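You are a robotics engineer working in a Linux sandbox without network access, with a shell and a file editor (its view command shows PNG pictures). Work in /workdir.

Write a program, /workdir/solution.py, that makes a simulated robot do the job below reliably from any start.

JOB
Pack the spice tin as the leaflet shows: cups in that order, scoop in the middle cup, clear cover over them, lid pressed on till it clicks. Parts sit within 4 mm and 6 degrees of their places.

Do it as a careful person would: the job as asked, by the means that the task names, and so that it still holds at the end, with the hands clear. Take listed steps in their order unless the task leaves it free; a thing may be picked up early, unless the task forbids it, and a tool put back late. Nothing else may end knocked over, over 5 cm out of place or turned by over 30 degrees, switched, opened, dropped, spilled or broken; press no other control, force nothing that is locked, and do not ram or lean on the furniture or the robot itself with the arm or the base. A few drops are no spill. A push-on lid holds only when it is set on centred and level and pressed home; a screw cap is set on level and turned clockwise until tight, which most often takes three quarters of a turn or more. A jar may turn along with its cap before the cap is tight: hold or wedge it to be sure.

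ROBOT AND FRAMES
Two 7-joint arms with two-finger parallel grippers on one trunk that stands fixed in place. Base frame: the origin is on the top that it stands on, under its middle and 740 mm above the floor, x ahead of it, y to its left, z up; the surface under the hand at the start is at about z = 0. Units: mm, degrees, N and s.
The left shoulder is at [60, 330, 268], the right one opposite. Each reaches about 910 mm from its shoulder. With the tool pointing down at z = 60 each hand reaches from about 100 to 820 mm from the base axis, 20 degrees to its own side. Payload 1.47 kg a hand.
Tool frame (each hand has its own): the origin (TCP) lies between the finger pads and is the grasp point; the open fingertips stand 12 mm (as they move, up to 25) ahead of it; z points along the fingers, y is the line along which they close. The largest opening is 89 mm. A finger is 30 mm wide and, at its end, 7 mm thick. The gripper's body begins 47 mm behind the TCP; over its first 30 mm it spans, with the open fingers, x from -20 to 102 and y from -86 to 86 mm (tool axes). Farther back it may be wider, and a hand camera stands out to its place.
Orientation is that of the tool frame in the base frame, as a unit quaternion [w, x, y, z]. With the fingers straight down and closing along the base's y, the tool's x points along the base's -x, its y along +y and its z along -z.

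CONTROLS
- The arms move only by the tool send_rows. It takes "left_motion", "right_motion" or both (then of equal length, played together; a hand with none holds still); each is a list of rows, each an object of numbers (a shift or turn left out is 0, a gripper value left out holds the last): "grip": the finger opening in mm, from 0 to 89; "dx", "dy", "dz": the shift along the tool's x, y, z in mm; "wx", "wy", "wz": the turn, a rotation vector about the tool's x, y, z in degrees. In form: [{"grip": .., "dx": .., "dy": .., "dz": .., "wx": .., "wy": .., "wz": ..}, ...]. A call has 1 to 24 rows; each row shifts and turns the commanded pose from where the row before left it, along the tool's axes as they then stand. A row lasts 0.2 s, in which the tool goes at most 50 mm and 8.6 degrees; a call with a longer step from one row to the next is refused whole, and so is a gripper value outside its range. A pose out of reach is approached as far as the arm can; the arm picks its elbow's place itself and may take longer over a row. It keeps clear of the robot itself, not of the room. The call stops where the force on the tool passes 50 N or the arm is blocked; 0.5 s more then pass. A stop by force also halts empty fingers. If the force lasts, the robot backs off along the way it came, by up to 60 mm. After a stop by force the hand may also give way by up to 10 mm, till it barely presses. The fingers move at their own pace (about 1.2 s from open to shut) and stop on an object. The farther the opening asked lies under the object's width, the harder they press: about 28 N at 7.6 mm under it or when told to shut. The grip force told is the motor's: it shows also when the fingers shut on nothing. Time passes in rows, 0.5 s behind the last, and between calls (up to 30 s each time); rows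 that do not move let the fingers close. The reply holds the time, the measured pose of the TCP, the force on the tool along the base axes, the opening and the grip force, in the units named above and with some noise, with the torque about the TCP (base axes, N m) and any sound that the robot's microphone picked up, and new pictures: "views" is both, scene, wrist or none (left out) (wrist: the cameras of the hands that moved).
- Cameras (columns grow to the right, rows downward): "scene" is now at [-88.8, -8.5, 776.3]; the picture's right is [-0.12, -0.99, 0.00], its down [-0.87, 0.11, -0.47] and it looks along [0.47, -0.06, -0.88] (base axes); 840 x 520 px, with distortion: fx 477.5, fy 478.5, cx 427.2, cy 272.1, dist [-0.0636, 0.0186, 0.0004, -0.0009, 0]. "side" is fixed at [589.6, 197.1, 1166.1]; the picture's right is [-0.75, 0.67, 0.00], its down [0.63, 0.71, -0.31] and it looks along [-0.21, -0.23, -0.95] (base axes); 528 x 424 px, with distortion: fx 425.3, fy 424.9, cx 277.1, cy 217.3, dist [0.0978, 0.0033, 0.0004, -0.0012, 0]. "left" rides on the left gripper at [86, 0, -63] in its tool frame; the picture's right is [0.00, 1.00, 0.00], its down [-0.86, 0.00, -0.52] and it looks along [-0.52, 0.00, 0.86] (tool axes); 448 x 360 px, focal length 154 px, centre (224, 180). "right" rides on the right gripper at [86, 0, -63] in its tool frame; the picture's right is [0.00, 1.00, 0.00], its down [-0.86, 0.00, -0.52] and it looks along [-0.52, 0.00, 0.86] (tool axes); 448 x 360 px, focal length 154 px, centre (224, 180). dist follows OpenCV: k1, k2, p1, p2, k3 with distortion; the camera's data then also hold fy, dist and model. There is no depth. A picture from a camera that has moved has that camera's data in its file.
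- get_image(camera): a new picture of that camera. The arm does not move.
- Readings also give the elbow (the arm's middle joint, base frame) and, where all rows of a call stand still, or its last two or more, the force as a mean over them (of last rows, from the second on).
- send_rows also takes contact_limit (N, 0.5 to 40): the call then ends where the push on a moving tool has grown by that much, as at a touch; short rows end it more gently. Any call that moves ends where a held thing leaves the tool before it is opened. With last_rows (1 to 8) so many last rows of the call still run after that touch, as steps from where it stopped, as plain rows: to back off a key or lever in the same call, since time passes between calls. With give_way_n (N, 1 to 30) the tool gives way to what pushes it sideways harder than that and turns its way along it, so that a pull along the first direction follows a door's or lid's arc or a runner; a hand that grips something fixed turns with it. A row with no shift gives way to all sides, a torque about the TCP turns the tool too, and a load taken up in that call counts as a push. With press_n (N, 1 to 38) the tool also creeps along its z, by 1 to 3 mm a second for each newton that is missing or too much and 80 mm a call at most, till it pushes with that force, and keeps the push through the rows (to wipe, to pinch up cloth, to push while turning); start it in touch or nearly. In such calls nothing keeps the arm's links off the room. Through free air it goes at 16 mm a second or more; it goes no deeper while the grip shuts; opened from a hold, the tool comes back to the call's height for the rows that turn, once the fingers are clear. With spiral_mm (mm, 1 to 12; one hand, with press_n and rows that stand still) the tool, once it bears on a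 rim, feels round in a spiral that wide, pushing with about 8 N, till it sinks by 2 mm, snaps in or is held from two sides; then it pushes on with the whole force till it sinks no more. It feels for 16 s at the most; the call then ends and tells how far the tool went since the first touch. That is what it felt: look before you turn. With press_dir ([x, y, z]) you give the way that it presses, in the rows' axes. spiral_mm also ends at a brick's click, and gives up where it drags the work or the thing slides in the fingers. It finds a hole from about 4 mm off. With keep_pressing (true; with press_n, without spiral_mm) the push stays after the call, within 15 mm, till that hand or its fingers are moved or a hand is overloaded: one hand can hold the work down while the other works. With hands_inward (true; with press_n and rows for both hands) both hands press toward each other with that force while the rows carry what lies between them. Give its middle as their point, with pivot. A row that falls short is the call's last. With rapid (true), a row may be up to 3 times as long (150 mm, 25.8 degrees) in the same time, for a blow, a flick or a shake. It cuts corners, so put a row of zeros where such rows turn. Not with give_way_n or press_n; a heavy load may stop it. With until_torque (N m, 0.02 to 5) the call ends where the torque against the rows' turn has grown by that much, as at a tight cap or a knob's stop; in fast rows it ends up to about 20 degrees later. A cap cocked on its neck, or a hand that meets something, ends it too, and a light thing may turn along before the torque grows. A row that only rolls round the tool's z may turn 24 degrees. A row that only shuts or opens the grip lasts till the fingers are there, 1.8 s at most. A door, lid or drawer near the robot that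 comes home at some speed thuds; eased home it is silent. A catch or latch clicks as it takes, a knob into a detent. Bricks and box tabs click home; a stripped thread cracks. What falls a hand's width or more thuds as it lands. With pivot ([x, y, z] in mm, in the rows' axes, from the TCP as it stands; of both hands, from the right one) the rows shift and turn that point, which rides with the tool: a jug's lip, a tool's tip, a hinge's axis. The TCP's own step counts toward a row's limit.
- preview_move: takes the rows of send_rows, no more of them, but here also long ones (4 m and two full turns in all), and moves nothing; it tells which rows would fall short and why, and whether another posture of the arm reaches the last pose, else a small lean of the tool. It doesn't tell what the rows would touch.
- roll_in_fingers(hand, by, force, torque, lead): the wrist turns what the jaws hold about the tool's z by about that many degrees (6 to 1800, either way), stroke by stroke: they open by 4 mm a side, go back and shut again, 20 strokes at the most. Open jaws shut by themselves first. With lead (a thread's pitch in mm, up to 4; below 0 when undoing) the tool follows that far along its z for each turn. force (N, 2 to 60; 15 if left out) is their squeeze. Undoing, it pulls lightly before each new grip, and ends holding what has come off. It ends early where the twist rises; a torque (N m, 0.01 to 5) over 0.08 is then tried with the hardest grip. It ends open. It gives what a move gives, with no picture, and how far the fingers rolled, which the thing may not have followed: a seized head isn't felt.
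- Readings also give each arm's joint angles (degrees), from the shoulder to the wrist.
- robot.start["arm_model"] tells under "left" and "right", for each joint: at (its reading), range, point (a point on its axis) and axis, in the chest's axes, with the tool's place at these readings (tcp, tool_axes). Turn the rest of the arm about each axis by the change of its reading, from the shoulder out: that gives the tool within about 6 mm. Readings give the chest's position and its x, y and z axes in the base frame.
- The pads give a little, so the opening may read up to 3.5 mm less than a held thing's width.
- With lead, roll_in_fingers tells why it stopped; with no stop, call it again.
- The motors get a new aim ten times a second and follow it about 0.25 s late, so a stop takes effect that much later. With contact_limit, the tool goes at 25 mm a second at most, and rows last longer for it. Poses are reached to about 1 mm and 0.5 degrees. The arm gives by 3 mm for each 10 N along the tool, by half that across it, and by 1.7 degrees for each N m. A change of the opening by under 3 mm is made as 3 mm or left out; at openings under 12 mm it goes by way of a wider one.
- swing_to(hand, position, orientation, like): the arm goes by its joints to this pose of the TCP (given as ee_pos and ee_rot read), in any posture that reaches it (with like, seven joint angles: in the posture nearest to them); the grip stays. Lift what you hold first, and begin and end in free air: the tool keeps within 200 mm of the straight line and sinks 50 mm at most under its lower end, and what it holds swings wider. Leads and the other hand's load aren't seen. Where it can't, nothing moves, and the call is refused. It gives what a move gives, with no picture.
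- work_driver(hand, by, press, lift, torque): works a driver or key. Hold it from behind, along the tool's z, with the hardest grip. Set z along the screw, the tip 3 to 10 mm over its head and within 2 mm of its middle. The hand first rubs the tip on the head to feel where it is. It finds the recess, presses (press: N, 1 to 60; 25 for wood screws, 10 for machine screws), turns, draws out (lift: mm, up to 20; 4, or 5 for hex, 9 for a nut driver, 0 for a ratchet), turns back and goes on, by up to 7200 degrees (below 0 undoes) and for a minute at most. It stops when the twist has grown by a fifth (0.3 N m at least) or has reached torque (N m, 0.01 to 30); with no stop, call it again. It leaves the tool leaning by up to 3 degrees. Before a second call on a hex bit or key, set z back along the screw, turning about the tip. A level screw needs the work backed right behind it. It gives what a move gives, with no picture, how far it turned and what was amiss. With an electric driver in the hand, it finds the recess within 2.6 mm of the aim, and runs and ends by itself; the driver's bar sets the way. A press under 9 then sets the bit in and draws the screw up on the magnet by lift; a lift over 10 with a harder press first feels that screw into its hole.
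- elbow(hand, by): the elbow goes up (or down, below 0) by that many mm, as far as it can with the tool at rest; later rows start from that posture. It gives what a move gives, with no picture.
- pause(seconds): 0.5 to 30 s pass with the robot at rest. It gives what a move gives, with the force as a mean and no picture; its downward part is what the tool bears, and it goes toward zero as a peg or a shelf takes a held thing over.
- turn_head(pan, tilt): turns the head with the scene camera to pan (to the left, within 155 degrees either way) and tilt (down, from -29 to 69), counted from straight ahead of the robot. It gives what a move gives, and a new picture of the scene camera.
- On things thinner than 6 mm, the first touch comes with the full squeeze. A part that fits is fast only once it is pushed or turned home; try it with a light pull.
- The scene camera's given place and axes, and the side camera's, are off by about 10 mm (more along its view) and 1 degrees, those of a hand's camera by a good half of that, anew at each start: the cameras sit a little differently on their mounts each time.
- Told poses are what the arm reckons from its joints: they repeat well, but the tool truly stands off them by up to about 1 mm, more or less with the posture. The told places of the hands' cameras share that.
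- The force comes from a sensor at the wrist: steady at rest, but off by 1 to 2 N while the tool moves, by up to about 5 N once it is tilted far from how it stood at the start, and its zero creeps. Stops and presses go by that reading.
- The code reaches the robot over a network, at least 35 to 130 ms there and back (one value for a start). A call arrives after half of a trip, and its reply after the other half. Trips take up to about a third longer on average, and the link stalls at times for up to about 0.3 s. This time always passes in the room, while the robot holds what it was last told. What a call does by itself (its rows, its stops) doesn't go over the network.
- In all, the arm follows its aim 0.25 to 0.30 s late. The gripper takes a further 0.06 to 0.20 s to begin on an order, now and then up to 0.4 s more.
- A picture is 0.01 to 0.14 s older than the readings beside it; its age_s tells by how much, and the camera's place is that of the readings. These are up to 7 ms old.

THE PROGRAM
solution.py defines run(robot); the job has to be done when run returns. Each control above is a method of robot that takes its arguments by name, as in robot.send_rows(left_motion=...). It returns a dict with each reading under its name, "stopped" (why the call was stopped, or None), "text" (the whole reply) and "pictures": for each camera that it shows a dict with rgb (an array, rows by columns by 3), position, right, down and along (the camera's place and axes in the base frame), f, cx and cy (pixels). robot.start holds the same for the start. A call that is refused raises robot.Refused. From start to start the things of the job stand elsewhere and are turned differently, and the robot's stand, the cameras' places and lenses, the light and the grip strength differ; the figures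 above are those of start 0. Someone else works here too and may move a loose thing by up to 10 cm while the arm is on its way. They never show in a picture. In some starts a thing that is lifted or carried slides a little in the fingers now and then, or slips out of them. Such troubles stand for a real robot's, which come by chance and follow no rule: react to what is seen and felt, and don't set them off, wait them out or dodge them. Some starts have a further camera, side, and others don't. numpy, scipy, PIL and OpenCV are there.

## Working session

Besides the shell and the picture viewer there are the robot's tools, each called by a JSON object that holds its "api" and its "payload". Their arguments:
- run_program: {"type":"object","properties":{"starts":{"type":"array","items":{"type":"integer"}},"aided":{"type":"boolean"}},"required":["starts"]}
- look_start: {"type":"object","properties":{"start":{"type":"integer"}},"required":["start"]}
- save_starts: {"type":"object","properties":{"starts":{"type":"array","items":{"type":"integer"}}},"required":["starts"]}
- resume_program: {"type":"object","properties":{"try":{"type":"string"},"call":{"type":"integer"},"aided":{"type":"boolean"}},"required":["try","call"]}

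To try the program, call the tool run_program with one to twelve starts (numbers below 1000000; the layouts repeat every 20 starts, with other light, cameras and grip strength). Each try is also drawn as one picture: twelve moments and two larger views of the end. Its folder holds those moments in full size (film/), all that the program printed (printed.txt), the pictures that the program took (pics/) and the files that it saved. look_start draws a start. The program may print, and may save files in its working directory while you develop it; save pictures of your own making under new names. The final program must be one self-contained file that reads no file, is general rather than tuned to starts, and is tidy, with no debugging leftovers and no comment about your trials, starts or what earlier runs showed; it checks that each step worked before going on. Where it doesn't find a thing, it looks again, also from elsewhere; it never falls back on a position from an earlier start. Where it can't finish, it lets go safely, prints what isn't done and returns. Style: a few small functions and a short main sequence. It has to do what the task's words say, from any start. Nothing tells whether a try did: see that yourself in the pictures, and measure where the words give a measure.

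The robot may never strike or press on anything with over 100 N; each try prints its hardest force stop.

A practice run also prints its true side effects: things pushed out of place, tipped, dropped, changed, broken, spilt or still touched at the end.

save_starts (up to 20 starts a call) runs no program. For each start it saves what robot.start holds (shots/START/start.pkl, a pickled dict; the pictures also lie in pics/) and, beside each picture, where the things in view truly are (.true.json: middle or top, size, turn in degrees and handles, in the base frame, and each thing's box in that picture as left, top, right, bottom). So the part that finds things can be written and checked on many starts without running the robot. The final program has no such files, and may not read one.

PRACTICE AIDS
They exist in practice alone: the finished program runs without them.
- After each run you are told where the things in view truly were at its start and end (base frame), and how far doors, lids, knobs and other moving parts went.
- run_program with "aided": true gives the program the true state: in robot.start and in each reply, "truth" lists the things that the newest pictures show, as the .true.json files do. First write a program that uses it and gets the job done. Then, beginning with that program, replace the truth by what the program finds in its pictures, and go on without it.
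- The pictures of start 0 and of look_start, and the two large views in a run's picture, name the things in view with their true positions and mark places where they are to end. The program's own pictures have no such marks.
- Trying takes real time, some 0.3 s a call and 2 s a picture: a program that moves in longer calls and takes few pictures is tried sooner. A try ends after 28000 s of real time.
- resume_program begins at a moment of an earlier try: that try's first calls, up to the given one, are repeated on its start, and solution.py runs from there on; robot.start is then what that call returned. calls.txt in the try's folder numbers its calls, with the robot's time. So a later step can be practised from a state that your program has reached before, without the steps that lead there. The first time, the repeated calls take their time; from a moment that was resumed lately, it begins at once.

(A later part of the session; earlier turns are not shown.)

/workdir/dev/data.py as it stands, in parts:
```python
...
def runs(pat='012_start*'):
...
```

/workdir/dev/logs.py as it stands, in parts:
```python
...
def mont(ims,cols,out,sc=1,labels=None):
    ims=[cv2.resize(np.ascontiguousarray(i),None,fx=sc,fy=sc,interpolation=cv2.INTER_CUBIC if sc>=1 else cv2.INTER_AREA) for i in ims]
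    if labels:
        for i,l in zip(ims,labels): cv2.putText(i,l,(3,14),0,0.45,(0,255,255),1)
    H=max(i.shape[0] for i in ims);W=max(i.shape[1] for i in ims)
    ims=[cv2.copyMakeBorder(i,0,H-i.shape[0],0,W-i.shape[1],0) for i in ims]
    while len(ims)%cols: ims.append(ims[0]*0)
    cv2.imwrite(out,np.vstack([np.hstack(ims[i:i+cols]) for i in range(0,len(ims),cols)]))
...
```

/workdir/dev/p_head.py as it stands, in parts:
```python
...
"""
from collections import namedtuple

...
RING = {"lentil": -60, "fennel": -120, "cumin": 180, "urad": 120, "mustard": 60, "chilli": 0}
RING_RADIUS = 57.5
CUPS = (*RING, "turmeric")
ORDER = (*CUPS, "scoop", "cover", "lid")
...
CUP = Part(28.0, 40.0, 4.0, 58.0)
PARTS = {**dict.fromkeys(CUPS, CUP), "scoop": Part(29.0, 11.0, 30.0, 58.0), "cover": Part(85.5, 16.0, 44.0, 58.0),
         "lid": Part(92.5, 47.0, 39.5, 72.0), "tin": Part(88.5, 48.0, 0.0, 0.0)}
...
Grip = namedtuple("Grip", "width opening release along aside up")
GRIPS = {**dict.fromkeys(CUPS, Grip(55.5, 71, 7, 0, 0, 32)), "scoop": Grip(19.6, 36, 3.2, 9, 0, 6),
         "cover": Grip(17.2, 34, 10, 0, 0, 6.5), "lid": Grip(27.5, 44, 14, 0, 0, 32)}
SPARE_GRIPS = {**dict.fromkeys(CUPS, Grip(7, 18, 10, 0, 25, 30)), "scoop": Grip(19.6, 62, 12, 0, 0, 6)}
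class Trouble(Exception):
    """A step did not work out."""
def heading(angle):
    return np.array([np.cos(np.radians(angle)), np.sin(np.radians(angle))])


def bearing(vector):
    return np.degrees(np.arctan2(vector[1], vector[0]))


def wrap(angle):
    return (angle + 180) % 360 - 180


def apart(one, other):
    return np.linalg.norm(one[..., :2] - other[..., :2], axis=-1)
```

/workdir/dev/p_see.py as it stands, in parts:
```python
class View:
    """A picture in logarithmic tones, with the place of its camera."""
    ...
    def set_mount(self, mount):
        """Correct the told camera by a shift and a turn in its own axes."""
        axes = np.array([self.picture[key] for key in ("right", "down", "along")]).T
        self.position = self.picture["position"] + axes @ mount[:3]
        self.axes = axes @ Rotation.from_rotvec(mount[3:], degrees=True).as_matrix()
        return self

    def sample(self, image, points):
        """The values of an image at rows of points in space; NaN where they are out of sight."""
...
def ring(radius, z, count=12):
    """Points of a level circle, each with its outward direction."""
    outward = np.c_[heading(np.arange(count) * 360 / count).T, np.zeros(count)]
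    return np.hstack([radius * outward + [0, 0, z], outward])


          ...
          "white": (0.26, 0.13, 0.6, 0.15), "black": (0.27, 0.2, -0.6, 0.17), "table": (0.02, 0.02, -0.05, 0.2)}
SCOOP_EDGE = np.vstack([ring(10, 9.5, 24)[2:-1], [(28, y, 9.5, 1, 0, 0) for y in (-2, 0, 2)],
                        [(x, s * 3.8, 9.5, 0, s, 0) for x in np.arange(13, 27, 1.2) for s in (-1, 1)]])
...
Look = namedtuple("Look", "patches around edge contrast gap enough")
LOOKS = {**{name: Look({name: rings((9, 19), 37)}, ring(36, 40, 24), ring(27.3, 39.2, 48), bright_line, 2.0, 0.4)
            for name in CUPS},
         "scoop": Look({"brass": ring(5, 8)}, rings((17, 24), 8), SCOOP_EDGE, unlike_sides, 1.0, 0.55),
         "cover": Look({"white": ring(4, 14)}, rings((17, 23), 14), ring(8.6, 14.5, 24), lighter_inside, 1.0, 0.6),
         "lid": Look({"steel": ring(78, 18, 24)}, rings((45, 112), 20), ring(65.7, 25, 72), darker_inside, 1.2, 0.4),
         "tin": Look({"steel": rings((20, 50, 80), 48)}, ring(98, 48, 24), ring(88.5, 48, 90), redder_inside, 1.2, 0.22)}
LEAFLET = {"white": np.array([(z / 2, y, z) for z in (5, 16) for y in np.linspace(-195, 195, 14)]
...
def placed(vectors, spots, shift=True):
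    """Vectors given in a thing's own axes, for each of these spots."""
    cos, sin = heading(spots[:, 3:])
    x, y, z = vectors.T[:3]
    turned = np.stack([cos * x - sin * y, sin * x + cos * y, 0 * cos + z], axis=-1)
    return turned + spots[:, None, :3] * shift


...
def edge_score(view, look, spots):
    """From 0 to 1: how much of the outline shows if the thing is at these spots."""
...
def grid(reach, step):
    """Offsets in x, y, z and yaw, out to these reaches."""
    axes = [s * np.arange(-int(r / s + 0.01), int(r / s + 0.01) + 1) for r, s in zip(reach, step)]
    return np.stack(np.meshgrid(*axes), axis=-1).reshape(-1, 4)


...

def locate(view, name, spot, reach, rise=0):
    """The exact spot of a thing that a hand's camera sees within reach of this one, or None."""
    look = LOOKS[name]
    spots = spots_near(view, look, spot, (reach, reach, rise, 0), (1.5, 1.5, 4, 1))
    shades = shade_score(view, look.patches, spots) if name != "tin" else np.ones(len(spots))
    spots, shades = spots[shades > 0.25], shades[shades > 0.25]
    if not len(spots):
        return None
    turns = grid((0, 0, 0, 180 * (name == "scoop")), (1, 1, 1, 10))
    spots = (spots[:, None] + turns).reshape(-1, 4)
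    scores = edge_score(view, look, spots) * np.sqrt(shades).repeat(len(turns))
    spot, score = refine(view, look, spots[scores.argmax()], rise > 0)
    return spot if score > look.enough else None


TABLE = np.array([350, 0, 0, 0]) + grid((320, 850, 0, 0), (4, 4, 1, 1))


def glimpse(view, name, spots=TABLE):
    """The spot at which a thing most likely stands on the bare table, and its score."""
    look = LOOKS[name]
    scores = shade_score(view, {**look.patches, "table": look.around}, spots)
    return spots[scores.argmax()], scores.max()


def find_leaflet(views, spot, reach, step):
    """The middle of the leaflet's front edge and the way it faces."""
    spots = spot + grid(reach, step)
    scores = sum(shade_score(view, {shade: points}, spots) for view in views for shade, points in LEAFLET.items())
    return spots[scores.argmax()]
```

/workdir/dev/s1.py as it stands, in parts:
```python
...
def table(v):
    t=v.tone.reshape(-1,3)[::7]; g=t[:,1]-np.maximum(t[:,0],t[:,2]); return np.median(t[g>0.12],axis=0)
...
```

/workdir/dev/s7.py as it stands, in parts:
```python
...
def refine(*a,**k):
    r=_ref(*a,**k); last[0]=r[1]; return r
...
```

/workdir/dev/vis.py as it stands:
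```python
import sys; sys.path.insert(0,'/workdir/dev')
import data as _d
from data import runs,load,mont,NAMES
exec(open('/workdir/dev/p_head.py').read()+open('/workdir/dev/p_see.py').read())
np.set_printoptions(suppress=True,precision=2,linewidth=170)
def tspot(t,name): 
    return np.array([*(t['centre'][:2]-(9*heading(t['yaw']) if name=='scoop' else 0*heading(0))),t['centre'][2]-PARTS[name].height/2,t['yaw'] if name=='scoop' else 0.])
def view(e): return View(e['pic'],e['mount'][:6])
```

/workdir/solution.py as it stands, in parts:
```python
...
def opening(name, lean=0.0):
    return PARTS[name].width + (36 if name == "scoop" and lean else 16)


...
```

View /workdir/view/b.png

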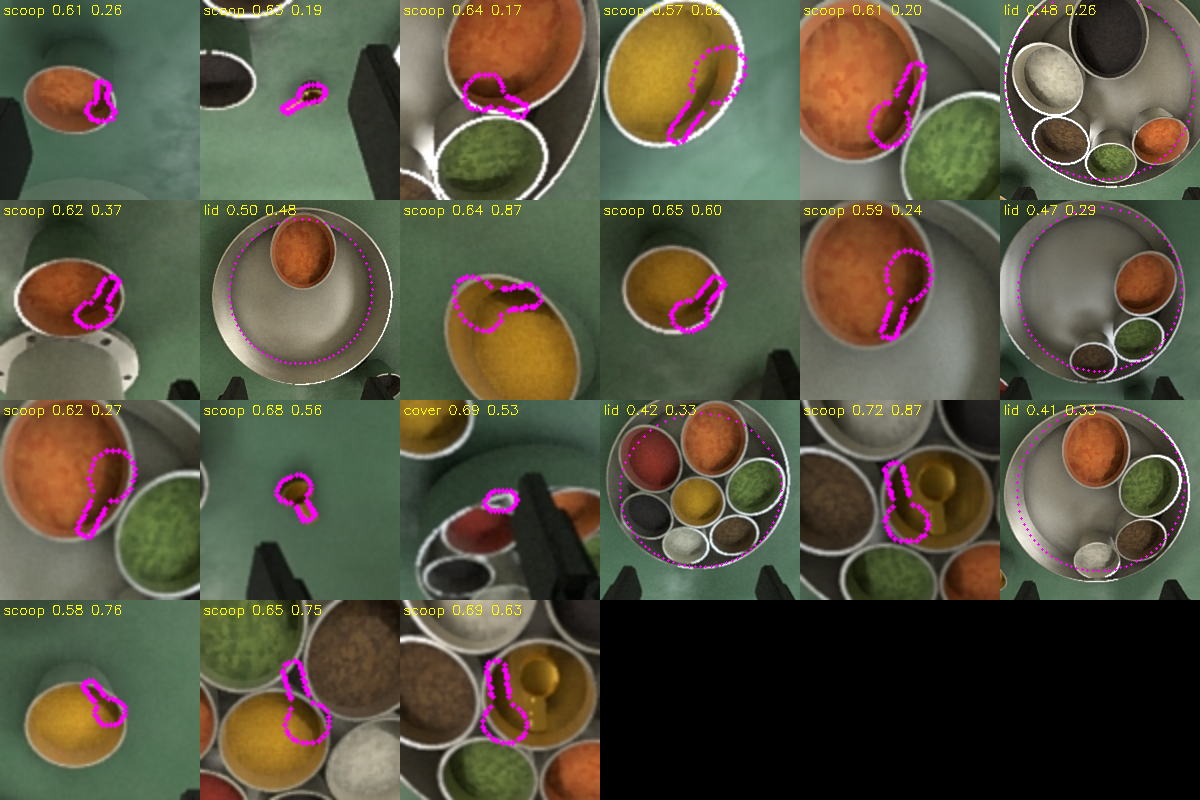

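```bash
cd /workdir/dev; cat > s8.py <<'EOF'
from vis import *
ims=[];lab=[]
for r,L in runs('012*'):
    for e in L:
        if e['tag'] in('sight scoop','held scoop','check scoop') and r[-2:] in('23','25','27','28','29'):
            v=view(e); s=tspot(e['T']['scoop'],'scoop'); a,sc=refine(v,LOOKS['scoop'],s)
            X,Y=np.meshgrid(np.arange(-22,38,.25),np.arange(-24,24,.25)); P=np.c_[X.ravel(),Y.ravel(),0*X.ravel()+9.5]
            W=placed(P,a[None])[0].reshape(*X.shape,3)
            im=np.nan_to_num(v.sample(e['pic']['rgb'].astype(np.float32),W))[:,:,::-1]; im=np.ascontiguousarray(np.clip(im*1.4,0,255).astype(np.uint8))
            for p in SCOOP_EDGE: cv2.circle(im,(int((p[0]+22)*4),int((p[1]+24)*4)),1,(255,0,255),-1)
            ims.append(im); lab.append('%s %s %.2f'%(r[-2:],e['tag'][:5],sc))
mont(ims,4,'../view/a.png',1.2,lab)
EOF
python s8.py
```

```text
(no output)
```

View /workdir/view/a.png

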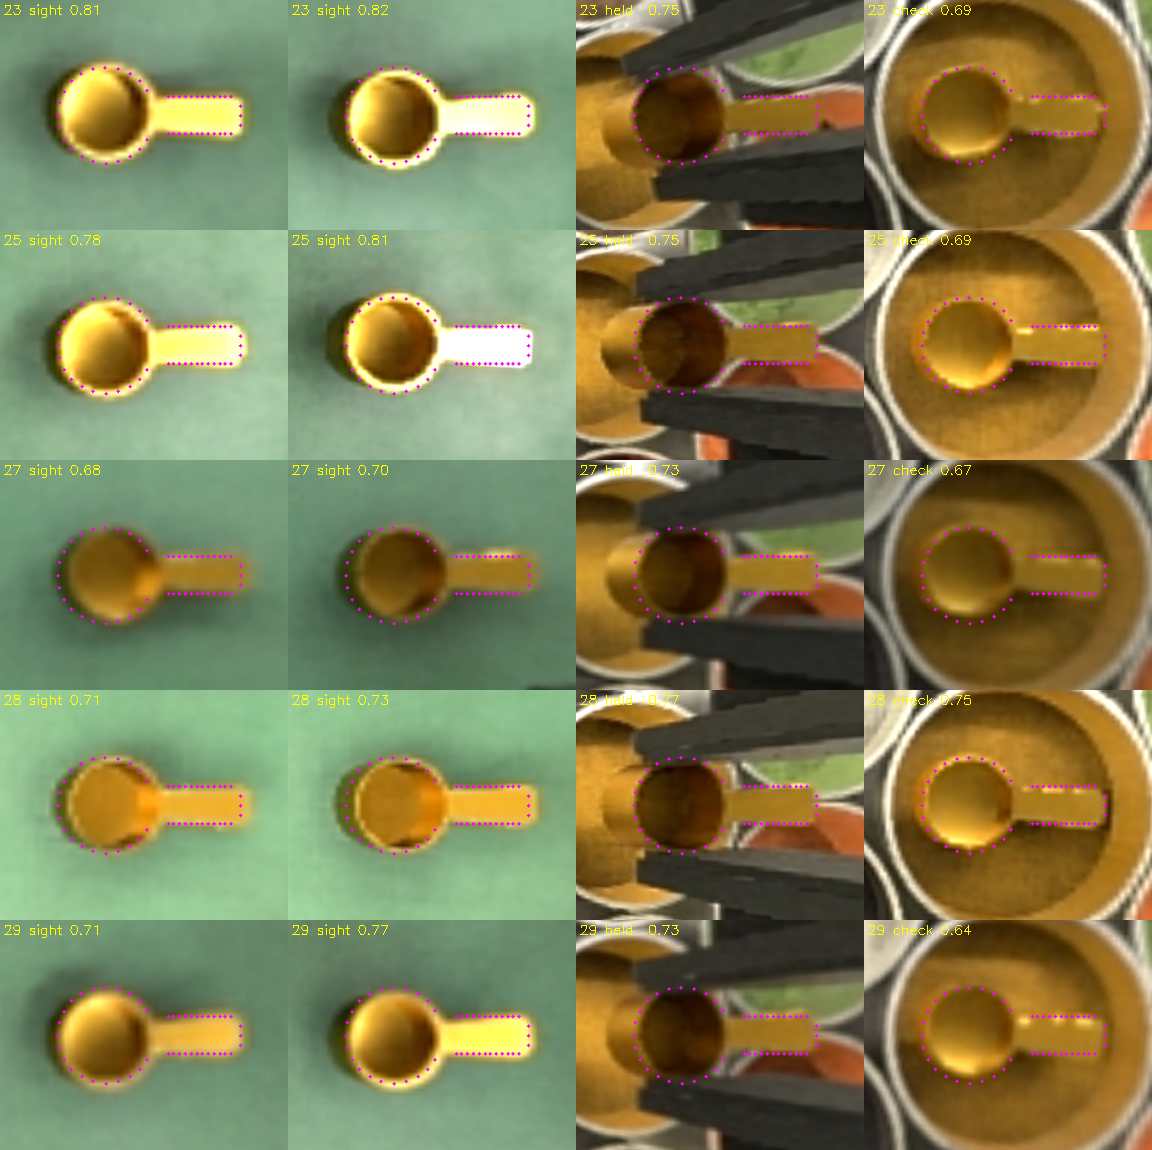

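```bash
cd /workdir/dev
python - <<'EOF'
s=open('p_head.py').read()
s+='''

def at_height(place, z):
    return np.array([place[0], place[1], z, *place[3:]])
'''
open('p_head.py','w').write(s)
s=open('p_see.py').read()
s=s.replace('bright_line, 2.0, 0.4)','bright_line, 2.0, 0.55)').replace('lighter_inside, 1.0, 0.6)','lighter_inside, 1.0, 0.66)').replace('darker_inside, 1.2, 0.4)','darker_inside, 1.2, 0.56)').replace('redder_inside, 1.2, 0.22)','redder_inside, 1.2, 0.28)')
s=s.replace('def locate(view, name, spot, reach, rise=0):','def locate(view, name, spot, reach, rise=0, hidden=0.0):')
s=s.replace('''"""The exact spot of a thing that a hand's camera sees within reach of this one, or None."""''','''"""The exact spot of a thing within reach of this one, or None; so much of it may be hidden."""''')
s=s.replace('score > look.enough else','score > look.enough * (1 - hidden) else')
s=s.replace('ring(10, 9.5, 24)[2:-1], [(28, y','ring(9.7, 9.5, 24)[2:-1], [(28.7, y')
s=s.replace('def glimpse(view, name, spots=TABLE):','def glimpse(view, name, spots):')
s=s.replace('''TABLE = np.array([350, 0, 0, 0]) + grid((320, 850, 0, 0), (4, 4, 1, 1))


''','''def table_around(spot, reach, step=3):
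    return at_height(spot, 0) + grid((*np.broadcast_to(reach, 2), 0, 0), (step, step, 1, 1))


''')
open('p_see.py','w').write(s)
EOF
cat > p_arm.py <<'EOF'


def tool_axes(pose):
    return Rotation.from_euler("ZYX", [pose[3], pose[4], 180], degrees=True).as_matrix()


def fingertip(width):
    """How far the fingertips stand ahead of the TCP at this opening."""
    return np.sqrt(55.0 ** 2 - (width / 2 - 8.9) ** 2) - 30.0


def between(way, step, turn):
    """Evenly spaced poses along a way, without its first."""
    poses = []
    for start, end in zip(way, way[1:]):
        count = int(max(np.linalg.norm((end - start)[:3]) / step, np.linalg.norm((end - start)[3:]) / turn)) + 1
        poses += list(np.linspace(start, end, count + 1)[1:])
    return poses


# offset and turn: the held part's spot, counted from the hand's pose
Load = namedtuple("Load", "name grip offset turn")


class Arm:
    """One arm, with the pose that it was last told to take and what it holds."""

    def __init__(self, robot, side):
        self.robot, self.side, self.sign = robot, side, 1 if side == "left" else -1
        self.base = np.array(robot.start["arm_model"][side]["point"][0][:2])
        self.mount, self.load, self.parked = np.zeros(6), None, False
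        self.take(robot.start, afresh=True)

    def take(self, reply, afresh=False):
        self.reply, self.width = reply, reply[self.side + "_width"]
        self.position = np.array(reply[self.side + "_ee_pos"])
        self.axes = Rotation.from_quat(np.roll(reply[self.side + "_ee_rot"], -1)).as_matrix()
        if afresh:
            wound = bearing(self.position[:2] - self.base) + self.sign * reply[self.side + "_joint angles"][6]
            yaw, lean, _ = Rotation.from_matrix(self.axes).as_euler("ZYX", degrees=True)
            self.pose = np.array([*self.position, wound + wrap(yaw - wound), lean])

    def send(self, rows, **options):
        self.take(self.robot.send_rows(**{self.side + "_motion": rows}, **options))
        return self.reply

    def settle(self):
        self.take(self.send([{}, {}]), afresh=True)

    def rows(self, poses):
        rows, position, axes = [], self.position, self.axes
        for pose in poses:
            turn = Rotation.from_matrix(axes.T @ tool_axes(pose)).as_rotvec(degrees=True)
            rows.append(dict(zip(("dx", "dy", "dz", "wx", "wy", "wz"), map(float, (*axes.T @ (pose[:3] - position), *turn)))))
            position, axes = pose[:3], tool_axes(pose)
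        return rows

    def can_follow(self, way):
        rows = self.rows(between([self.pose, *way], 1000, 90))
        try:
            return "short" not in self.robot.preview_move(**{self.side + "_motion": rows})["text"]
        except self.robot.Refused:
            return False

    def follow(self, *way, step=40, grip=None, **options):
        """Go through these poses; tells whether the hand got to the last one."""
        self.parked = False
        poses = between([self.pose, *way], step, 7.0)
        for first in range(0, len(poses), 23):
            batch = poses[first:first + 23]
            rows, leeway = self.rows(batch) + [{}], 3 + 0.012 * step * len(batch)
            if grip is not None:
                rows[0]["grip"] = float(grip)
            stopped, self.pose = self.send(rows, **options)["stopped"], batch[-1]
            twist = Rotation.from_matrix(self.axes.T @ tool_axes(self.pose)).magnitude()
            if stopped or np.linalg.norm(self.position - self.pose[:3]) > leeway or np.degrees(twist) > 3:
                self.settle()
                return False
        return True

    def go(self, *way, **options):
        if not self.follow(*way, **options):
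            self.check_load()
            raise Trouble(f"the {self.side} hand did not get through")

    def rise(self, z, step=15):
        if self.pose[2] < z - 1:
            self.go(at_height(self.pose, z), step=step)

    def swing(self, pose):
        """Go by the joints, into the plain posture with the elbow up."""
        out = float(bearing(pose[:2] - self.base))
        like = [-self.sign * out, 0, 0, 110, 0, 110, self.sign * (float(pose[3]) - out)]
        orientation = np.roll(Rotation.from_matrix(tool_axes(pose)).as_quat(), 1)
        self.robot.swing_to(hand=self.side, position=pose[:3].tolist(), orientation=orientation.tolist(), like=like)
        self.settle()

    def grip(self, width):
        self.send([{"grip": float(np.clip(width, 0, 88))}])

    def look(self):
        return View(self.robot.get_image(camera=self.side)["pictures"][self.side], self.mount)

    def holds(self):
        return self.load is not None and self.width > self.load.grip.width - 4

    def check_load(self):
        if self.load and not self.holds():
            raise Trouble(f"the {self.load.name} has left the fingers")

    def load_spot(self):
        return np.array([*(self.position + self.axes @ self.load.offset), self.pose[3] + self.load.turn])

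    def wrist_distance(self, pose):
        """How far the wrist is from the arm's own column."""
        return apart(pose[:3] - 269 * tool_axes(pose)[:, 2], self.base)


class World:
    """The robot and what is known of the things on the table."""

    def __init__(self, robot):
        self.robot, self.arms = robot, [Arm(robot, "left"), Arm(robot, "right")]
        self.spots, self.leaflet, self.packed, self.bad_grasps, self.clicked = {}, None, set(), [], False

    def place(self, name):
        """The spot at which a part belongs."""
        tin = self.spots["tin"]
        if name == "scoop":
            return np.array([*(tin[:2] + GRIPS[name].along * heading(tin[3] + 90)), PARTS[name].seat, tin[3] - 90])
        offset = RING_RADIUS * heading(tin[3] + RING[name]) if name in RING else 0
        return np.array([*(tin[:2] + offset), PARTS[name].seat, 0])

    def in_place(self, name):
        error = self.spots[name] - self.place(name)
        if name == "lid":
            return self.clicked
        return np.linalg.norm(error[:3]) < 3.2 and (name != "scoop" or abs(wrap(error[3])) < 4.5)

    def in_tin(self, spot):
        return "tin" in self.spots and apart(spot, self.spots["tin"]) < PARTS["tin"].radius
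EOF
cat > p_plan.py <<'EOF'


def hand_balls(width, load=None):
    """Balls (x, y, z, radius in the tool's axes) that together fill the hand and the rim of its load."""
    tip = fingertip(width)
    finger = ((3.5, tip - 4, 4), (4, tip - 14, 5), (7, tip - 28, 8), (14, tip - 48, 13), (26, -64, 17))
    balls = [(x, side * (width / 2 + out), z, r) for side in (-1, 1) for x in (-11, 0, 11) for out, z, r in finger]
    balls += [(x, y, -62, 15) for x in (30, 60, 87) for y in (-10, 10)] + [(0, 0, z, 55) for z in (-105, -150, -200, -260)]
    if load:
        balls += [(x, y, z, 4) for x, y, z in ring(PARTS[load].radius - 4, tip + GRIPS[load].up - 4, 18)[:, :3]]
    return np.array(balls, float)


def fixed_gaps(world, points):
    """How far points are from the leaflet, the wall behind it and the robot's feet."""
    behind, aside = ((points[:, :2] - world.leaflet[:2]) @ heading(world.leaflet[3] + turn) for turn in (0, 90))
    gaps = [np.maximum.reduce([np.abs(aside) - 210, 0.89 * (0.5 * points[:, 2] - behind), points[:, 2] - 265]), 205 - behind]
    gaps += [np.maximum(apart(points, arm.base) - 65, points[:, 2] - 150) for arm in world.arms]
    return np.min([*gaps, apart(points, np.zeros(2)) - 60], axis=0)


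def loose_gaps(world, points, name):
    """How far points are from the loose things other than this one."""
    gaps = []
    for other, spot in world.spots.items():
        beside = apart(points, spot) - PARTS[other].radius
        if other != name:
            gaps.append(np.maximum(np.abs(beside + 1) - 1 if other == "tin" else beside, points[:, 2] - spot[2] - PARTS[other].height))
    return np.min(gaps, axis=0)


def clearance(world, poses, balls, name=None):
    """The least gap between the hand and the fixed things; with a name, also the loose ones but that."""
    points = np.vstack([pose[:3] + balls[:, :3] @ tool_axes(pose).T for pose in poses])
    gaps = fixed_gaps(world, points)
    if name:
        gaps = np.minimum(gaps, loose_gaps(world, points, name))
    return (gaps - np.tile(balls[:, 3], len(poses))).min()


def exposure(world, name, start, ends):
    """The lengths of straight legs, where a stretch with the load over other things counts fivefold."""
    points = np.linspace(start[:2], ends, 30)
    over = [apart(points, spot) < PARTS[other].radius + PARTS[name].radius for other, spot in world.spots.items() if other != name]
    return apart(start, ends) * (1 + 4 * np.any(over, axis=0).mean(axis=0))


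def routes(world, arm, start, end, width, load=None):
    """Ways from start to end, by one corner at most, that keep off the fixed things; the best first."""
    corners = np.vstack([(start + end)[:2] / 2, table_around(np.array([310, 0, 0, 0]), (180, 690), 30)[:, :2]])
    costs = sum(exposure(world, load, pose, corners) if load else apart(pose, corners) for pose in (start, end))
    costs[0] -= 20
    balls = hand_balls(width, load)
    least_gap = min(20, *(clearance(world, [pose], balls) - 2 for pose in (start, end)))
    least_distance = min(200, *(arm.wrist_distance(pose) - 3 for pose in (start, end)))
    for corner in corners[np.argsort(costs)[:300]]:
        via = start + (end - start) * apart(start, corner) / (apart(start, corner) + apart(end, corner) + 1e-6)
        via[:2] = corner
        poses = between([start, via, end], 25, 15)
        if min(map(arm.wrist_distance, poses)) >= least_distance and clearance(world, poses, balls) >= least_gap:
            yield [via, end]


def travel(world, arm, end, grip=None):
    """Bring the hand to a pose above the things on the table."""
    load = arm.load and arm.load.name
    for way in islice(routes(world, arm, arm.pose, end, max(arm.width, grip or 0), load), 0, 40, 8):
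        if arm.can_follow(way):
            return arm.go(*way, step=30 if load else 45, grip=grip)
    raise Trouble(f"the {arm.side} hand finds no way")


def park(world, arm, swing=False):
    """Take an empty hand up and aside, where it hides nothing."""
    pose = np.array([250, arm.sign * 620, 380, arm.sign * 90, 0], float)
    if not arm.parked:
        arm.rise(150, step=30)
        if swing or not next((arm.follow(*way) for way in islice(routes(world, arm, arm.pose, pose, arm.width), 1)
                              if arm.can_follow(way)), False):
            arm.follow(at_height(arm.pose, 380))
            arm.swing(pose)
        arm.parked = True


def make_room(world, arm):
    for other in world.arms:
        if other is not arm:
            park(world, other)


def arms_for(world, spot):
    """The arms that can work at a spot: the nearer one first, but at the tin the one that is there."""
    arms = [arm for arm, other in (world.arms, world.arms[::-1]) if apart(spot, other.base) > 200]
    return sorted(arms, key=lambda arm: apart(spot, arm.base) + 1000 * (arm.parked and world.in_tin(spot)))


def grasp_pose(spot, grip, yaw, lean):
    axes = tool_axes([0, 0, 0, yaw, lean])
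    tips = spot[:3] + [*(grip.along * heading(spot[3])), grip.up] + grip.aside * axes[:, 1]
    return np.array([*(tips - fingertip(grip.width) * axes[:, 2]), yaw, lean])


def stances(world, arm, name, spot, grip, lean=0, yaws=None):
    """Poses in which the hand has room for this grip at a spot, each with its cost."""
    if yaws is None:
        yaws = spot[3] + np.arange(0, 360, 180 if grip.along else 15)
    out, options = bearing(spot[:2] - arm.base), []
    for winding in wrap(np.asarray(yaws) - out):
        pose = grasp_pose(spot, grip, out + winding, lean)
        gap = clearance(world, [pose], hand_balls(grip.opening), name)
        failures = sum(apart(pose, bad) < 10 and abs(wrap(2 * (pose[3] - bad[3]))) < 50 for bad in world.bad_grasps)
        if gap > 2 and abs(winding) < 170 and 165 < arm.wrist_distance(pose) < 700:
            options.append((2 * max(0, abs(winding) - 120) + 10 * max(0, 20 - gap) + 100 * failures, pose))
    return options


def free_spot(world, arm, name):
    """A bare patch of table near the tin that both arms can work at."""
    spots = table_around(np.array([310, 0, 0, 0]), (170, 700), 10)
    gaps = np.minimum(fixed_gaps(world, spots) - 20, loose_gaps(world, spots, name)) - PARTS[name].radius
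    from_tin = apart(spots, world.spots["tin"])
    usable = (gaps > 12) & (from_tin > 110) & (from_tin < 340) & (apart(spots, arm.base) < 560)
    usable &= np.all([apart(spots, one.base) > 205 for one in world.arms], axis=0)
    if not usable.any():
        raise Trouble(f"there is no room to set the {name} down")
    costs = apart(spots, world.spots[name]) + 6 * np.maximum(0, 45 - gaps)
    return np.array([*spots[usable][costs[usable].argmin(), :3], world.place(name)[3]])


# over: the pose that the part is carried to; packs: whether that is over the tin or over a free spot
Move = namedtuple("Move", "name arm grip grasp over packs")


def moves(world, arm, name, grip, lean, packs):
    """Ways to take a part with this grip and carry it on, the best first."""
    spot, carry = world.spots[name], PARTS[name].carry
    goal = at_height(world.place(name), carry) if packs else free_spot(world, arm, name)
    if packs and name in RING:
        inward = bearing((world.spots["tin"] - goal)[:2])
        ends = [(cost + extra, pose) for yaw, extra in ((inward, 0), (inward + 180, 100))
                for cost, pose in stances(world, arm, name, goal, grip, lean, [yaw])]
    else:
        ends = stances(world, arm, name, goal, grip, lean)
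    options = []
    for (cost, grasp), (more, end) in product(stances(world, arm, name, spot, grip, lean), ends):
        if not grip.along or abs(wrap(end[3] - grasp[3] - goal[3] + spot[3])) < 1:
            cost += more + 0.3 * abs(end[3] - grasp[3]) + 0.1 * abs(grasp[3] - arm.pose[3])
            options.append((cost, Move(name, arm, grip, grasp, at_height(end, end[2] - goal[2] + carry), packs)))
    return [move for _, move in sorted(options, key=lambda option: option[0])]


def hover(grasp, extra=0):
    return at_height(grasp, max(grasp[2] + 25, 75) + extra)


def in_reach(world, move):
    name, arm, grip, grasp, over, _ = move
    lifted = at_height(grasp, max(over[2], grasp[2] + 15))
    there = next(routes(world, arm, arm.pose, hover(grasp, 35), grip.opening), None)
    onward = next(routes(world, arm, lifted, over, grip.width, name), None)
    return there and onward and arm.can_follow([*there, grasp, lifted, *onward, at_height(over, over[2] - 45)])


def plan(world, name):
    """Choose how to pack a part; failing that, how to fetch it to where it can be taken better."""
    usual, spare = GRIPS[name], SPARE_GRIPS.get(name, GRIPS[name])
    for grip, lean, packs in ((usual, 0, True), (usual, 0, False), (usual, 18, False), (usual, 24, False),
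                              (spare, 0, False), (spare, 18, False), (spare, 24, False)):
        for arm in arms_for(world, world.spots[name]):
            for move in moves(world, arm, name, grip, lean, packs)[:18:3]:
                make_room(world, arm)
                if in_reach(world, move):
                    return move
    raise Trouble(f"no hand reaches the {name}")
EOF
cat > p_find.py <<'EOF'


def visit(world, spot, height=125):
    """Bring a hand over a spot, as near as it can go."""
    lookout = Grip(88, 88, 0, 0, 0, height)
    for arm in arms_for(world, spot):
        outward = spot[:2] - arm.base
        above = np.array([*(arm.base + outward * max(1, 205 / np.linalg.norm(outward))), 0, arm.pose[3]])
        options = stances(world, arm, None, above, lookout)
        for _, pose in sorted(options, key=lambda option: option[0] + 0.3 * abs(option[1][3] - arm.pose[3]))[:12:3]:
            make_room(world, arm)
            with suppress(Trouble):
                arm.rise(110)
                travel(world, arm, pose, grip=88)
                return arm
    raise Trouble("no hand gets there to look")


def vantage_views(world):
    """Pictures of the table from one place after another."""
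    for arm in world.arms:
        park(world, arm)
    yield View(world.robot.get_image(camera="scene")["pictures"]["scene"])
    for arm in world.arms:
        yield arm.look()
    for x, y in ((300, 560), (330, 300), (280, 60), (280, -60), (330, -300), (300, -560)) if world.leaflet is not None else ():
        with suppress(Trouble):
            yield visit(world, np.array([x, y, 0, 0]), 280).look()


def search(world, names, missed=()):
    """Look for things all over the table, though not where they were missed or where others stand."""
    spots = table_around(np.array([350, 0, 0, 0]), (320, 850), 4)
    taken = [(spot, PARTS[other].radius) for other, spot in world.spots.items() if other not in names]
    for spot, radius in taken + [(spot, 40) for spot in missed]:
        spots = spots[apart(spots, spot) > radius]
    best = dict.fromkeys(names, -1)
    for view in vantage_views(world):
        for name in names:
            spot, score = glimpse(view, name, spots)
            if score > best[name]:
                best[name], world.spots[name] = score, spot
        if min(best.values()) > 0.5:
            break


def fit_mount(views, tin):
    """The camera's mount and the tin's spot that agree with all these views, and the worst misfit."""
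    rim, look = np.array([0, 0, PARTS["tin"].height]), LOOKS["tin"]
    seen = [locate(view, "tin", glimpse(view, "tin", table_around(tin, 100))[0], 15, 32) for view in views]
    views, seen = [view for view, spot in zip(views, seen) if spot is not None], [spot for spot in seen if spot is not None]
    if len(views) < 3:
        return np.zeros(6), tin, np.inf
    guess = np.array([0, 0, 0, 0, 0, 0, *tin[:2]])
    for _ in range(3):
        local = [(spot[:3] + rim - view.position) @ view.axes for view, spot in zip(views, seen)]

        def misfit(x):
            offsets = [view.set_mount(x[:6]).position + view.axes @ one - rim - [*x[6:], 0] for view, one in zip(views, local)]
            return np.concatenate([*offsets, x[:6] / [16, 16, 24, 1.2, 1.2, 1.2]])

        guess = least_squares(misfit, guess).x
        worst, tin = np.abs(misfit(guess)[:-6]).max(), np.array([*guess[6:], 0, tin[3]])
        seen = [refine(view, look, tin, rise=True)[0] for view in views]
    return guess[:6], tin, worst


def calibrate(world, arm):
    """Look at the tin from several sides to learn how this hand's camera really sits."""
    make_room(world, arm)
    for _ in range(3):
        views = []
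        for ahead, aside, z, winding in ((30, 0, 250, -60), (25, 45, 140, -75), (0, -10, 175, -20), (25, -45, 140, 30), (45, 0, 115, 75)):
            tin = world.spots["tin"]
            yaw = bearing(tin[:2] - arm.base) + arm.sign * winding
            pose = np.array([*(tin[:2] - ahead * heading(yaw) - aside * heading(yaw + 90)), z, yaw, 0])
            if clearance(world, [pose], hand_balls(88)) > 25:
                with suppress(Trouble):
                    travel(world, arm, pose, grip=88)
                    views.append(arm.look())
                    if len(views) == 1:
                        world.spots["tin"] = glimpse(views[0], "tin", table_around(tin, 120))[0]
        mount, world.spots["tin"], worst = fit_mount(views, world.spots["tin"])
        if worst < 2.5:
            arm.mount = mount
            return views
        search(world, ["tin"])
    raise Trouble(f"the {arm.side} camera does not find the tin")


def survey(world):
    """Find the leaflet, the tin and the parts, and calibrate the hands' cameras."""
    for arm in world.arms:
        arm.follow(at_height(arm.pose, 380), grip=88)
    for arm in world.arms:
        park(world, arm, swing=True)
    world.leaflet = find_leaflet([next(vantage_views(world))], np.array([520, 0, 0, 0]), (120, 400, 0, 15), (6, 8, 1, 3))
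    search(world, ["tin"])
    views = [view for arm in world.arms for view in calibrate(world, arm)]
    world.leaflet = find_leaflet(views, world.leaflet, (30, 40, 0, 4), (2, 3, 1, 0.8))
    search(world, ORDER)


def see_tin(world, view, hidden=0.0):
    """Bring the tin's spot up to date; if it has been moved, the cups in it tell how it has turned."""
    old = world.spots["tin"]
    for reach in (6, 110):
        new = locate(view, "tin", old, reach, hidden=hidden)
        if new is not None:
            break
    else:
        raise Trouble("the tin does not show")
    world.spots["tin"], cups = new, world.packed & set(RING)
    if apart(new, old) > 8 and cups:
        turned = new + grid((0, 0, 0, 28), (1, 1, 1, 0.5))
        places = {name: placed(np.array([[*(RING_RADIUS * heading(RING[name])), CUP.seat]]), turned)[:, 0] for name in cups}
        scores = sum(edge_score(view, LOOKS[name], np.c_[places[name], turned[:, 3]]) for name in cups)
        world.spots["tin"] = turned[scores.argmax()]
        world.spots.update({name: world.place(name) for name in world.packed})


def see(world, view, name, reach):
    """Bring a part's spot up to date; tells whether it shows in the view."""
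    spot = world.spots[name]
    if not spot[2]:
        spot = glimpse(view, name, table_around(spot, reach))[0]
    spot = locate(view, name, spot, 10)
    if spot is not None:
        world.spots[name] = spot
    return spot is not None


def see_fallen(world, view, name):
    """Look for a part that may lie in the tin or on top of other things."""
    spot = locate(view, name, at_height(world.spots[name], 22), 110, 24)
    if spot is not None and spot[2] < 15:
        spot = locate(view, name, at_height(spot, CUP.seat if world.in_tin(spot) else 0), 15)
    if spot is not None:
        world.spots[name] = spot
    return spot is not None


def sight(world, arm, name):
    """Take a new picture and bring a part and its neighbours up to date; tells whether it shows."""
    view = arm.look()
    near_tin = apart(world.spots[name], world.spots["tin"]) < 190
    if world.in_tin(world.spots[name]) and name != "lid":
        see_tin(world, view)
    for other in ORDER:
        if other != name and other not in world.packed and apart(world.spots[other], arm.position) < 200:
            see(world, view, other, 45)
    if world.in_tin(world.spots[name]) and name in CUPS:
        for other in world.packed - {name}:
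            if see(world, view, other, 0) and not world.in_place(other):
                world.packed.remove(other)
    return see(world, view, name, 110) or (near_tin and see_fallen(world, view, name))


def find(world, name):
    """Look at a part from close by; where it is not there, search the table for it."""
    missed = []
    for _ in range(4):
        if sight(world, visit(world, world.spots[name]), name):
            return
        missed.append(world.spots[name])
        search(world, [name], missed)
    raise Trouble(f"the {name} is nowhere to be seen")
EOF
cat > p_task.py <<'EOF'


def aim(world, move):
    """Bring the open fingers right over the part; gives the pose in which to grip it."""
    name, arm, grip, grasp = move[:4]
    travel(world, arm, hover(grasp, 35), grip=grip.opening)
    for _ in range(4):
        if not sight(world, arm, name):
            raise Trouble(f"the {name} is no longer there")
        spot = world.spots[name]
        turn = wrap(2 * (spot[3] - grasp[3])) / 2 if grip.along else 0
        grasp = grasp_pose(spot, grip, grasp[3] + turn, grasp[4])
        if apart(grasp, move.grasp) > 25 or abs(turn) > 20 or clearance(world, [grasp], hand_balls(grip.opening), name) < 0:
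            raise Trouble(f"the {name} has been moved")
        if np.linalg.norm(hover(grasp)[:3] - arm.position) < 2 and abs(turn) < 2:
            return grasp
        arm.go(hover(grasp), step=20)
    raise Trouble(f"the {name} does not keep still")


def pick(world, move):
    name, arm, grip = move[:3]
    grasp, spot = aim(world, move), world.spots[name]
    world.bad_grasps.append(grasp)
    if not arm.follow(grasp, step=5, contact_limit=5):
        if arm.position[2] > grasp[2] + 4:
            raise Trouble(f"the fingers meet something beside the {name}")
        arm.go(at_height(arm.pose, arm.position[2] + 2))
    arm.grip(grip.width - 12)
    if arm.width < grip.width - 4 or (grip is GRIPS[name] and arm.width > grip.width + 4):
        raise Trouble(f"the fingers have missed the {name}")
    world.bad_grasps.pop()
    spot = np.array([*spot[:2], spot[2] + grasp[2] - arm.position[2], spot[3]])
    arm.load = Load(name, grip, tool_axes(grasp).T @ (spot[:3] - grasp[:3]), spot[3] - grasp[3])
    arm.rise(max(move.over[2], grasp[2] + 15))


def align(world, arm):
    """Bring the held part right over its place."""
    name = arm.load.name
    for _ in range(4):
        view = arm.look()
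        if name == "lid":
            if not see(world, view, "cover", 0):
                raise Trouble("the cover does not show through the lid")
            world.spots["tin"][:2] = world.spots["cover"][:2]
        else:
            see_tin(world, view, hidden=0.3)
        held = arm.load_spot() if name == "cover" else locate(view, name, arm.load_spot(), 8, hidden=0.35)
        if held is None:
            raise Trouble(f"the {name} does not sit right in the fingers")
        error = world.place(name) - held
        turn = wrap(error[3]) if name == "scoop" else 0
        if np.linalg.norm(error[:2]) < 0.7 and abs(turn) < 1.5:
            return
        arm.go(np.array([*(arm.position[:2] + error[:2]), arm.pose[2], arm.pose[3] + turn, 0]), step=20)
    if np.linalg.norm(error[:2]) > 2:
        raise Trouble(f"the {name} does not come over its place")


def lower(arm, z):
    """Go down gently till the load touches or its foot is at this height; gives the height reached."""
    arm.follow(at_height(arm.pose, arm.position[2] + z - arm.load_spot()[2]), step=2.5, contact_limit=3)
    arm.check_load()
    return arm.load_spot()[2]


def let_go(world, arm, spot):
    world.spots[arm.load.name], wider, arm.load = spot, arm.load.grip.release, None
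    arm.grip(arm.width + wider)
    arm.settle()
    arm.rise(max(arm.pose[2] + 25, 110), step=10)


def press_lid(world, arm):
    """Push the lid home, and ease the push off before the fingers open."""
    for force in (24, 34):
        world.clicked = world.clicked or bool(arm.send([{}] * 12, press_n=force, give_way_n=2).get("heard"))
        if world.clicked:
            break
    arm.send([{}] * 8, press_n=1, give_way_n=1)


def put_in(world, arm):
    """Set the held part down at its place."""
    name = arm.load.name
    seat = PARTS[name].seat
    align(world, arm)
    if name in CUPS and world.packed:
        seat += CUP.height + 2 - GRIPS[name].up
        foot = lower(arm, seat)
    else:
        foot = lower(arm, seat - 5)
    if foot > seat + (2.7 if name == "cover" else 4.5):
        raise Trouble(f"the {name} does not go in")
    if name == "lid":
        press_lid(world, arm)
    let_go(world, arm, world.place(name))


def set_down(world, arm, over):
    """Set the held part down on the table."""
    travel(world, arm, over)
    lower(arm, -5)
    let_go(world, arm, at_height(arm.load_spot(), 0))


def recover(world):
    """After trouble: set aside what a hand still holds, and clear the fingers."""
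    for arm in world.arms:
        if arm.parked:
            continue
        arm.settle()
        if arm.holds():
            with suppress(Trouble):
                name, grip = arm.load[:2]
                arm.rise(arm.pose[2] + PARTS[name].carry - arm.load_spot()[2])
                options = stances(world, arm, name, free_spot(world, arm, name), grip, round(arm.pose[4] / 6) * 6)
                for _, pose in sorted(options, key=lambda option: option[0] + abs(option[1][3] - arm.pose[3]))[:1]:
                    set_down(world, arm, at_height(pose, arm.pose[2]))
        if arm.holds():
            lower(arm, -5)
        if arm.load:
            let_go(world, arm, at_height(arm.load_spot(), 0))
        else:
            arm.grip(arm.width + 10)
        arm.follow(at_height(arm.pose, max(arm.pose[2], 120)), step=10)


def handle(world, name):
    """Take one step toward getting a part packed, and look at the outcome."""
    find(world, name)
    if not world.in_place(name):
        move = plan(world, name)
        pick(world, move)
        if not move.packs:
            return set_down(world, move.arm, move.over)
        travel(world, move.arm, move.over)
        put_in(world, move.arm)
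        find(world, name)
    if world.in_place(name):
        world.packed.add(name)


def pack(world, names):
    """Pack these parts in their order, taking one up again if it is seen out of place."""
    for _ in range(3 * len(names) + 6):
        left = [name for name in names if name not in world.packed]
        if not left:
            return
        try:
            handle(world, left[0])
        except (Trouble, world.robot.Refused) as trouble:
            print(f"Trying again, as {trouble}.")
            recover(world)
    raise Trouble("too many tries have failed")


def run(robot):
    world = World(robot)
    try:
        survey(world)
        for names in (CUPS, ["scoop"], ["cover"], ["lid"]):
            pack(world, names)
    except (Trouble, robot.Refused) as trouble:
        print(f"Giving up, as {trouble}. Not packed: {', '.join(name for name in ORDER if name not in world.packed)}.")
    for arm in world.arms:
        with suppress(Trouble, robot.Refused):
            park(world, arm)
EOF
sed -i 's/^from collections import namedtuple$/from collections import namedtuple\nfrom contextlib import suppress\nfrom itertools import islice, product/' p_head.py
cat > p_debug.py <<'EOF'


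import pickle as _pickle, time as _time, traceback as _tb, sys as _sys, builtins as _b
_NAMES = {"lentil": "red lentil cup", "fennel": "fennel seed cup", "cumin": "cumin seed cup", "urad": "urad dal cup", "mustard": "mustard seed cup",
          "chilli": "chilli powder cup", "turmeric": "turmeric cup", "scoop": "brass spice scoop", "cover": "clear inner cover", "lid": "spice tin lid", "tin": "round spice tin"}
_run = run
np.set_printoptions(suppress=True, precision=1, linewidth=200)
_clock, _lines, _G = [0.0, 0], [], {}


def note(*a):
    _lines.append(" ".join(map(str, ("%6.1f #%d" % tuple(_clock), *(round(float(x), 2) if isinstance(x, (float, np.floating)) else x for x in a)))))


def print(*a):
    note("PRINT", *a)
    _b.print("#%d" % _clock[1], *a)


def _true(name):
    t = _G["spy"].T.get(_NAMES[name])
    if t is None:
        return np.full(4, np.nan)
    return np.array([*(t["centre"][:2] - (9 * heading(t["yaw"]) if name == "scoop" else 0 * heading(0))), t["foot_top_z"][0], t["yaw"] if name == "scoop" else 0.])


def _err(name, spot):
    e = spot - _true(name)
    e[3] = wrap(e[3]) if name == "scoop" else 0
    return e


def _tilt(name):
    return (_G["spy"].T.get(_NAMES[name]) or {}).get("tilt")


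class _Spy:
    def __init__(self, robot):
        self._r, self.start, self.Refused, self.T, self.log, self.last = robot, robot.start, robot.Refused, {}, [], robot.start
        self._see(robot.start, "start")

    def _see(self, rep, what):
        if "t" in rep:
            _clock[0] = rep["t"]; self.last = rep
        truth = rep.get("truth") or []
        for t in truth:
            old = self.T.get(t["name"])
            if old and old["foot_top_z"][0] < 3 and t["foot_top_z"][0] < 3 and np.hypot(*(np.subtract(old["centre"], t["centre"])[:2])) > 3:
                note("TRUTH moved", t["name"], old["centre"], t["centre"], old["yaw"], t["yaw"])
            self.T[t["name"]] = t
        if rep.get("heard"):
            note("HEARD", rep["heard"])
        if rep.get("stopped") and "as much as was asked" not in rep["stopped"]:
            note("STOPPED", rep["stopped"][:150], rep.get("left_ee_pos"), rep.get("right_ee_pos"))
        f, tag, name = _sys._getframe(), [], ""
        while f:
            if f.f_code.co_name in ("align", "aim", "find", "search", "calibrate", "survey") or f.f_code.co_name.startswith("look_"):
                tag.append(f.f_code.co_name); name = name or f.f_locals.get("name", "")
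            f = f.f_back
        for cam, pic in (rep.get("pictures") or {}).items():
            w = _G.get("world")
            mount = next((a.mount for a in w.arms if a.side == cam), np.zeros(6)) if w else np.zeros(6)
            self.log.append(dict(tag=((tag or ["start"])[0] + " " + name).strip(), cam=cam, pic=pic, call=_clock[1], truth={t["name"]: t for t in truth}, used=mount.copy(),
                                 spots={k: v.copy() for k, v in w.spots.items()} if w else {},
                                 state={k: v for k, v in self.last.items() if k not in ("pictures", "truth", "text", "arm_model")}))

    def __getattr__(self, name):
        def call(**k):
            _clock[1] += 1
            rep = getattr(self._r, name)(**k)
            if name == "preview_move" and "short" in rep["text"]:
                note("preview:", rep["text"][:150])
            self._see(rep, name)
            if name == "send_rows" and "press_n" in k:
                side = "left" if "left_motion" in k else "right"
                note("press", {a: b for a, b in k.items() if "motion" not in a}, rep[side + "_ee_pos"], rep[side + "_ft_force"], rep[side + "_width"], rep["stopped"])
            return rep
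        return call


def _wrap(holder, fn, report):
    old = holder[fn] if isinstance(holder, dict) else getattr(holder, fn)

    def new(*a, **k):
        r = old(*a, **k)
        try:
            report(r, *a, **k)
        except Exception:
            note("DEBUG FAILED", fn, _tb.format_exc()[-300:])
        return r
    holder.__setitem__(fn, new) if isinstance(holder, dict) else setattr(holder, fn, new)


_g = globals()
_wrap(World, "__init__", lambda r, w, robot: _G.update(world=w))
_wrap(Arm, "follow", lambda r, arm, *way, **k: note("  follow", arm.side, way[-1], "" if r else "FAILED", "miss", arm.position - way[-1][:3], arm.width))
_wrap(Arm, "grip", lambda r, arm, w: note("  grip", w, arm.width))
_wrap(_g, "fit_mount", lambda r, views, tin: note("MOUNT", len(views), r[0], "tin err", _err("tin", r[1]), "worst", r[2]))
_wrap(_g, "search", lambda r, w, names, missed=(): note("SEARCH", {n: round(float(np.linalg.norm(_err(n, w.spots[n])[:2]))) if _NAMES[n] in _G["spy"].T else None for n in names}))
_wrap(_g, "sight", lambda r, w, arm, name: note("sight", name, r, w.spots[name], "err", _err(name, w.spots[name]), "tilt", _tilt(name),
                                                *(("off place", w.spots[name] - w.place(name)) if w.in_tin(w.spots[name]) else ())))
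_wrap(_g, "plan", lambda m, w, name: note("PLAN", name, m.arm.side, m.grip.width, m.grasp, m.over, "packs" if m.packs else "ASIDE"))
_wrap(_g, "lower", lambda r, arm, z: note("lower", arm.load.name, z, r, arm.reply[arm.side + "_ft_force"], arm.reply[arm.side + "_torque"]))
_wrap(_g, "locate", lambda r, view, name, spot, reach, rise=0, hidden=0: hidden and note("  held" if name != "tin" else "  tin", name, None if r is None else (_err(name, r), r - spot), _tilt(name)))
_wrap(_g, "see_fallen", lambda r, w, view, name: note("FALLEN", name, r, w.spots[name], _true(name), _tilt(name)))


def _report():
    tin, out, bad = _true("tin"), [], False
    w = _G["world"]
    w.spots["tin"] = np.array([*tin[:3], w.spots["tin"][3]])
    for name in ORDER:
        e = _true(name) - w.place(name)
        out.append("%s %.1f" % (name[:3], np.linalg.norm(e[:2])) + (" z%+.0f" % e[2] if abs(e[2]) > 1.5 else "") + (" %+.0fdeg" % wrap(e[3]) if name == "scoop" else ""))
        bad |= not (np.linalg.norm(e[:2]) < 4 and abs(e[2]) < 2 and (name != "scoop" or abs(wrap(e[3])) < 6))
    print("BAD" if bad else "GOOD", ", ".join(out), "turn %.0f" % w.spots["tin"][3])


def run(robot):
    spy = _G["spy"] = _Spy(robot)
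    try:
        _run(spy)
        spy.get_image(camera="scene")
        _report()
    except Exception:
        print(_tb.format_exc())
    for e in spy.log:
        e["pic"] = {k: v for k, v in e["pic"].items() if k != "rgb"} | {"png": cv2.imencode(".png", e["pic"]["rgb"])[1].tobytes()}
    _pickle.dump(spy.log, open("log.pkl", "wb"))
    open("notes.txt", "w").write("\n".join(_lines) + "\n")
    _b.print("END t %.0f cpu %.1f" % (_clock[0], _time.process_time()))
EOF
cat > build.sh <<'EOF'
#!/bin/bash
cd /workdir/dev
cat p_head.py p_see.py p_arm.py p_plan.py p_find.py p_task.py > ../solution.py
[ "$1" = debug ] && cat p_debug.py >> ../solution.py
python -c "exec(open('/workdir/solution.py').read())" && wc -l ../solution.py
EOF
chmod +x build.sh; ./build.sh debug
```

```text
1010 ../solution.py
```

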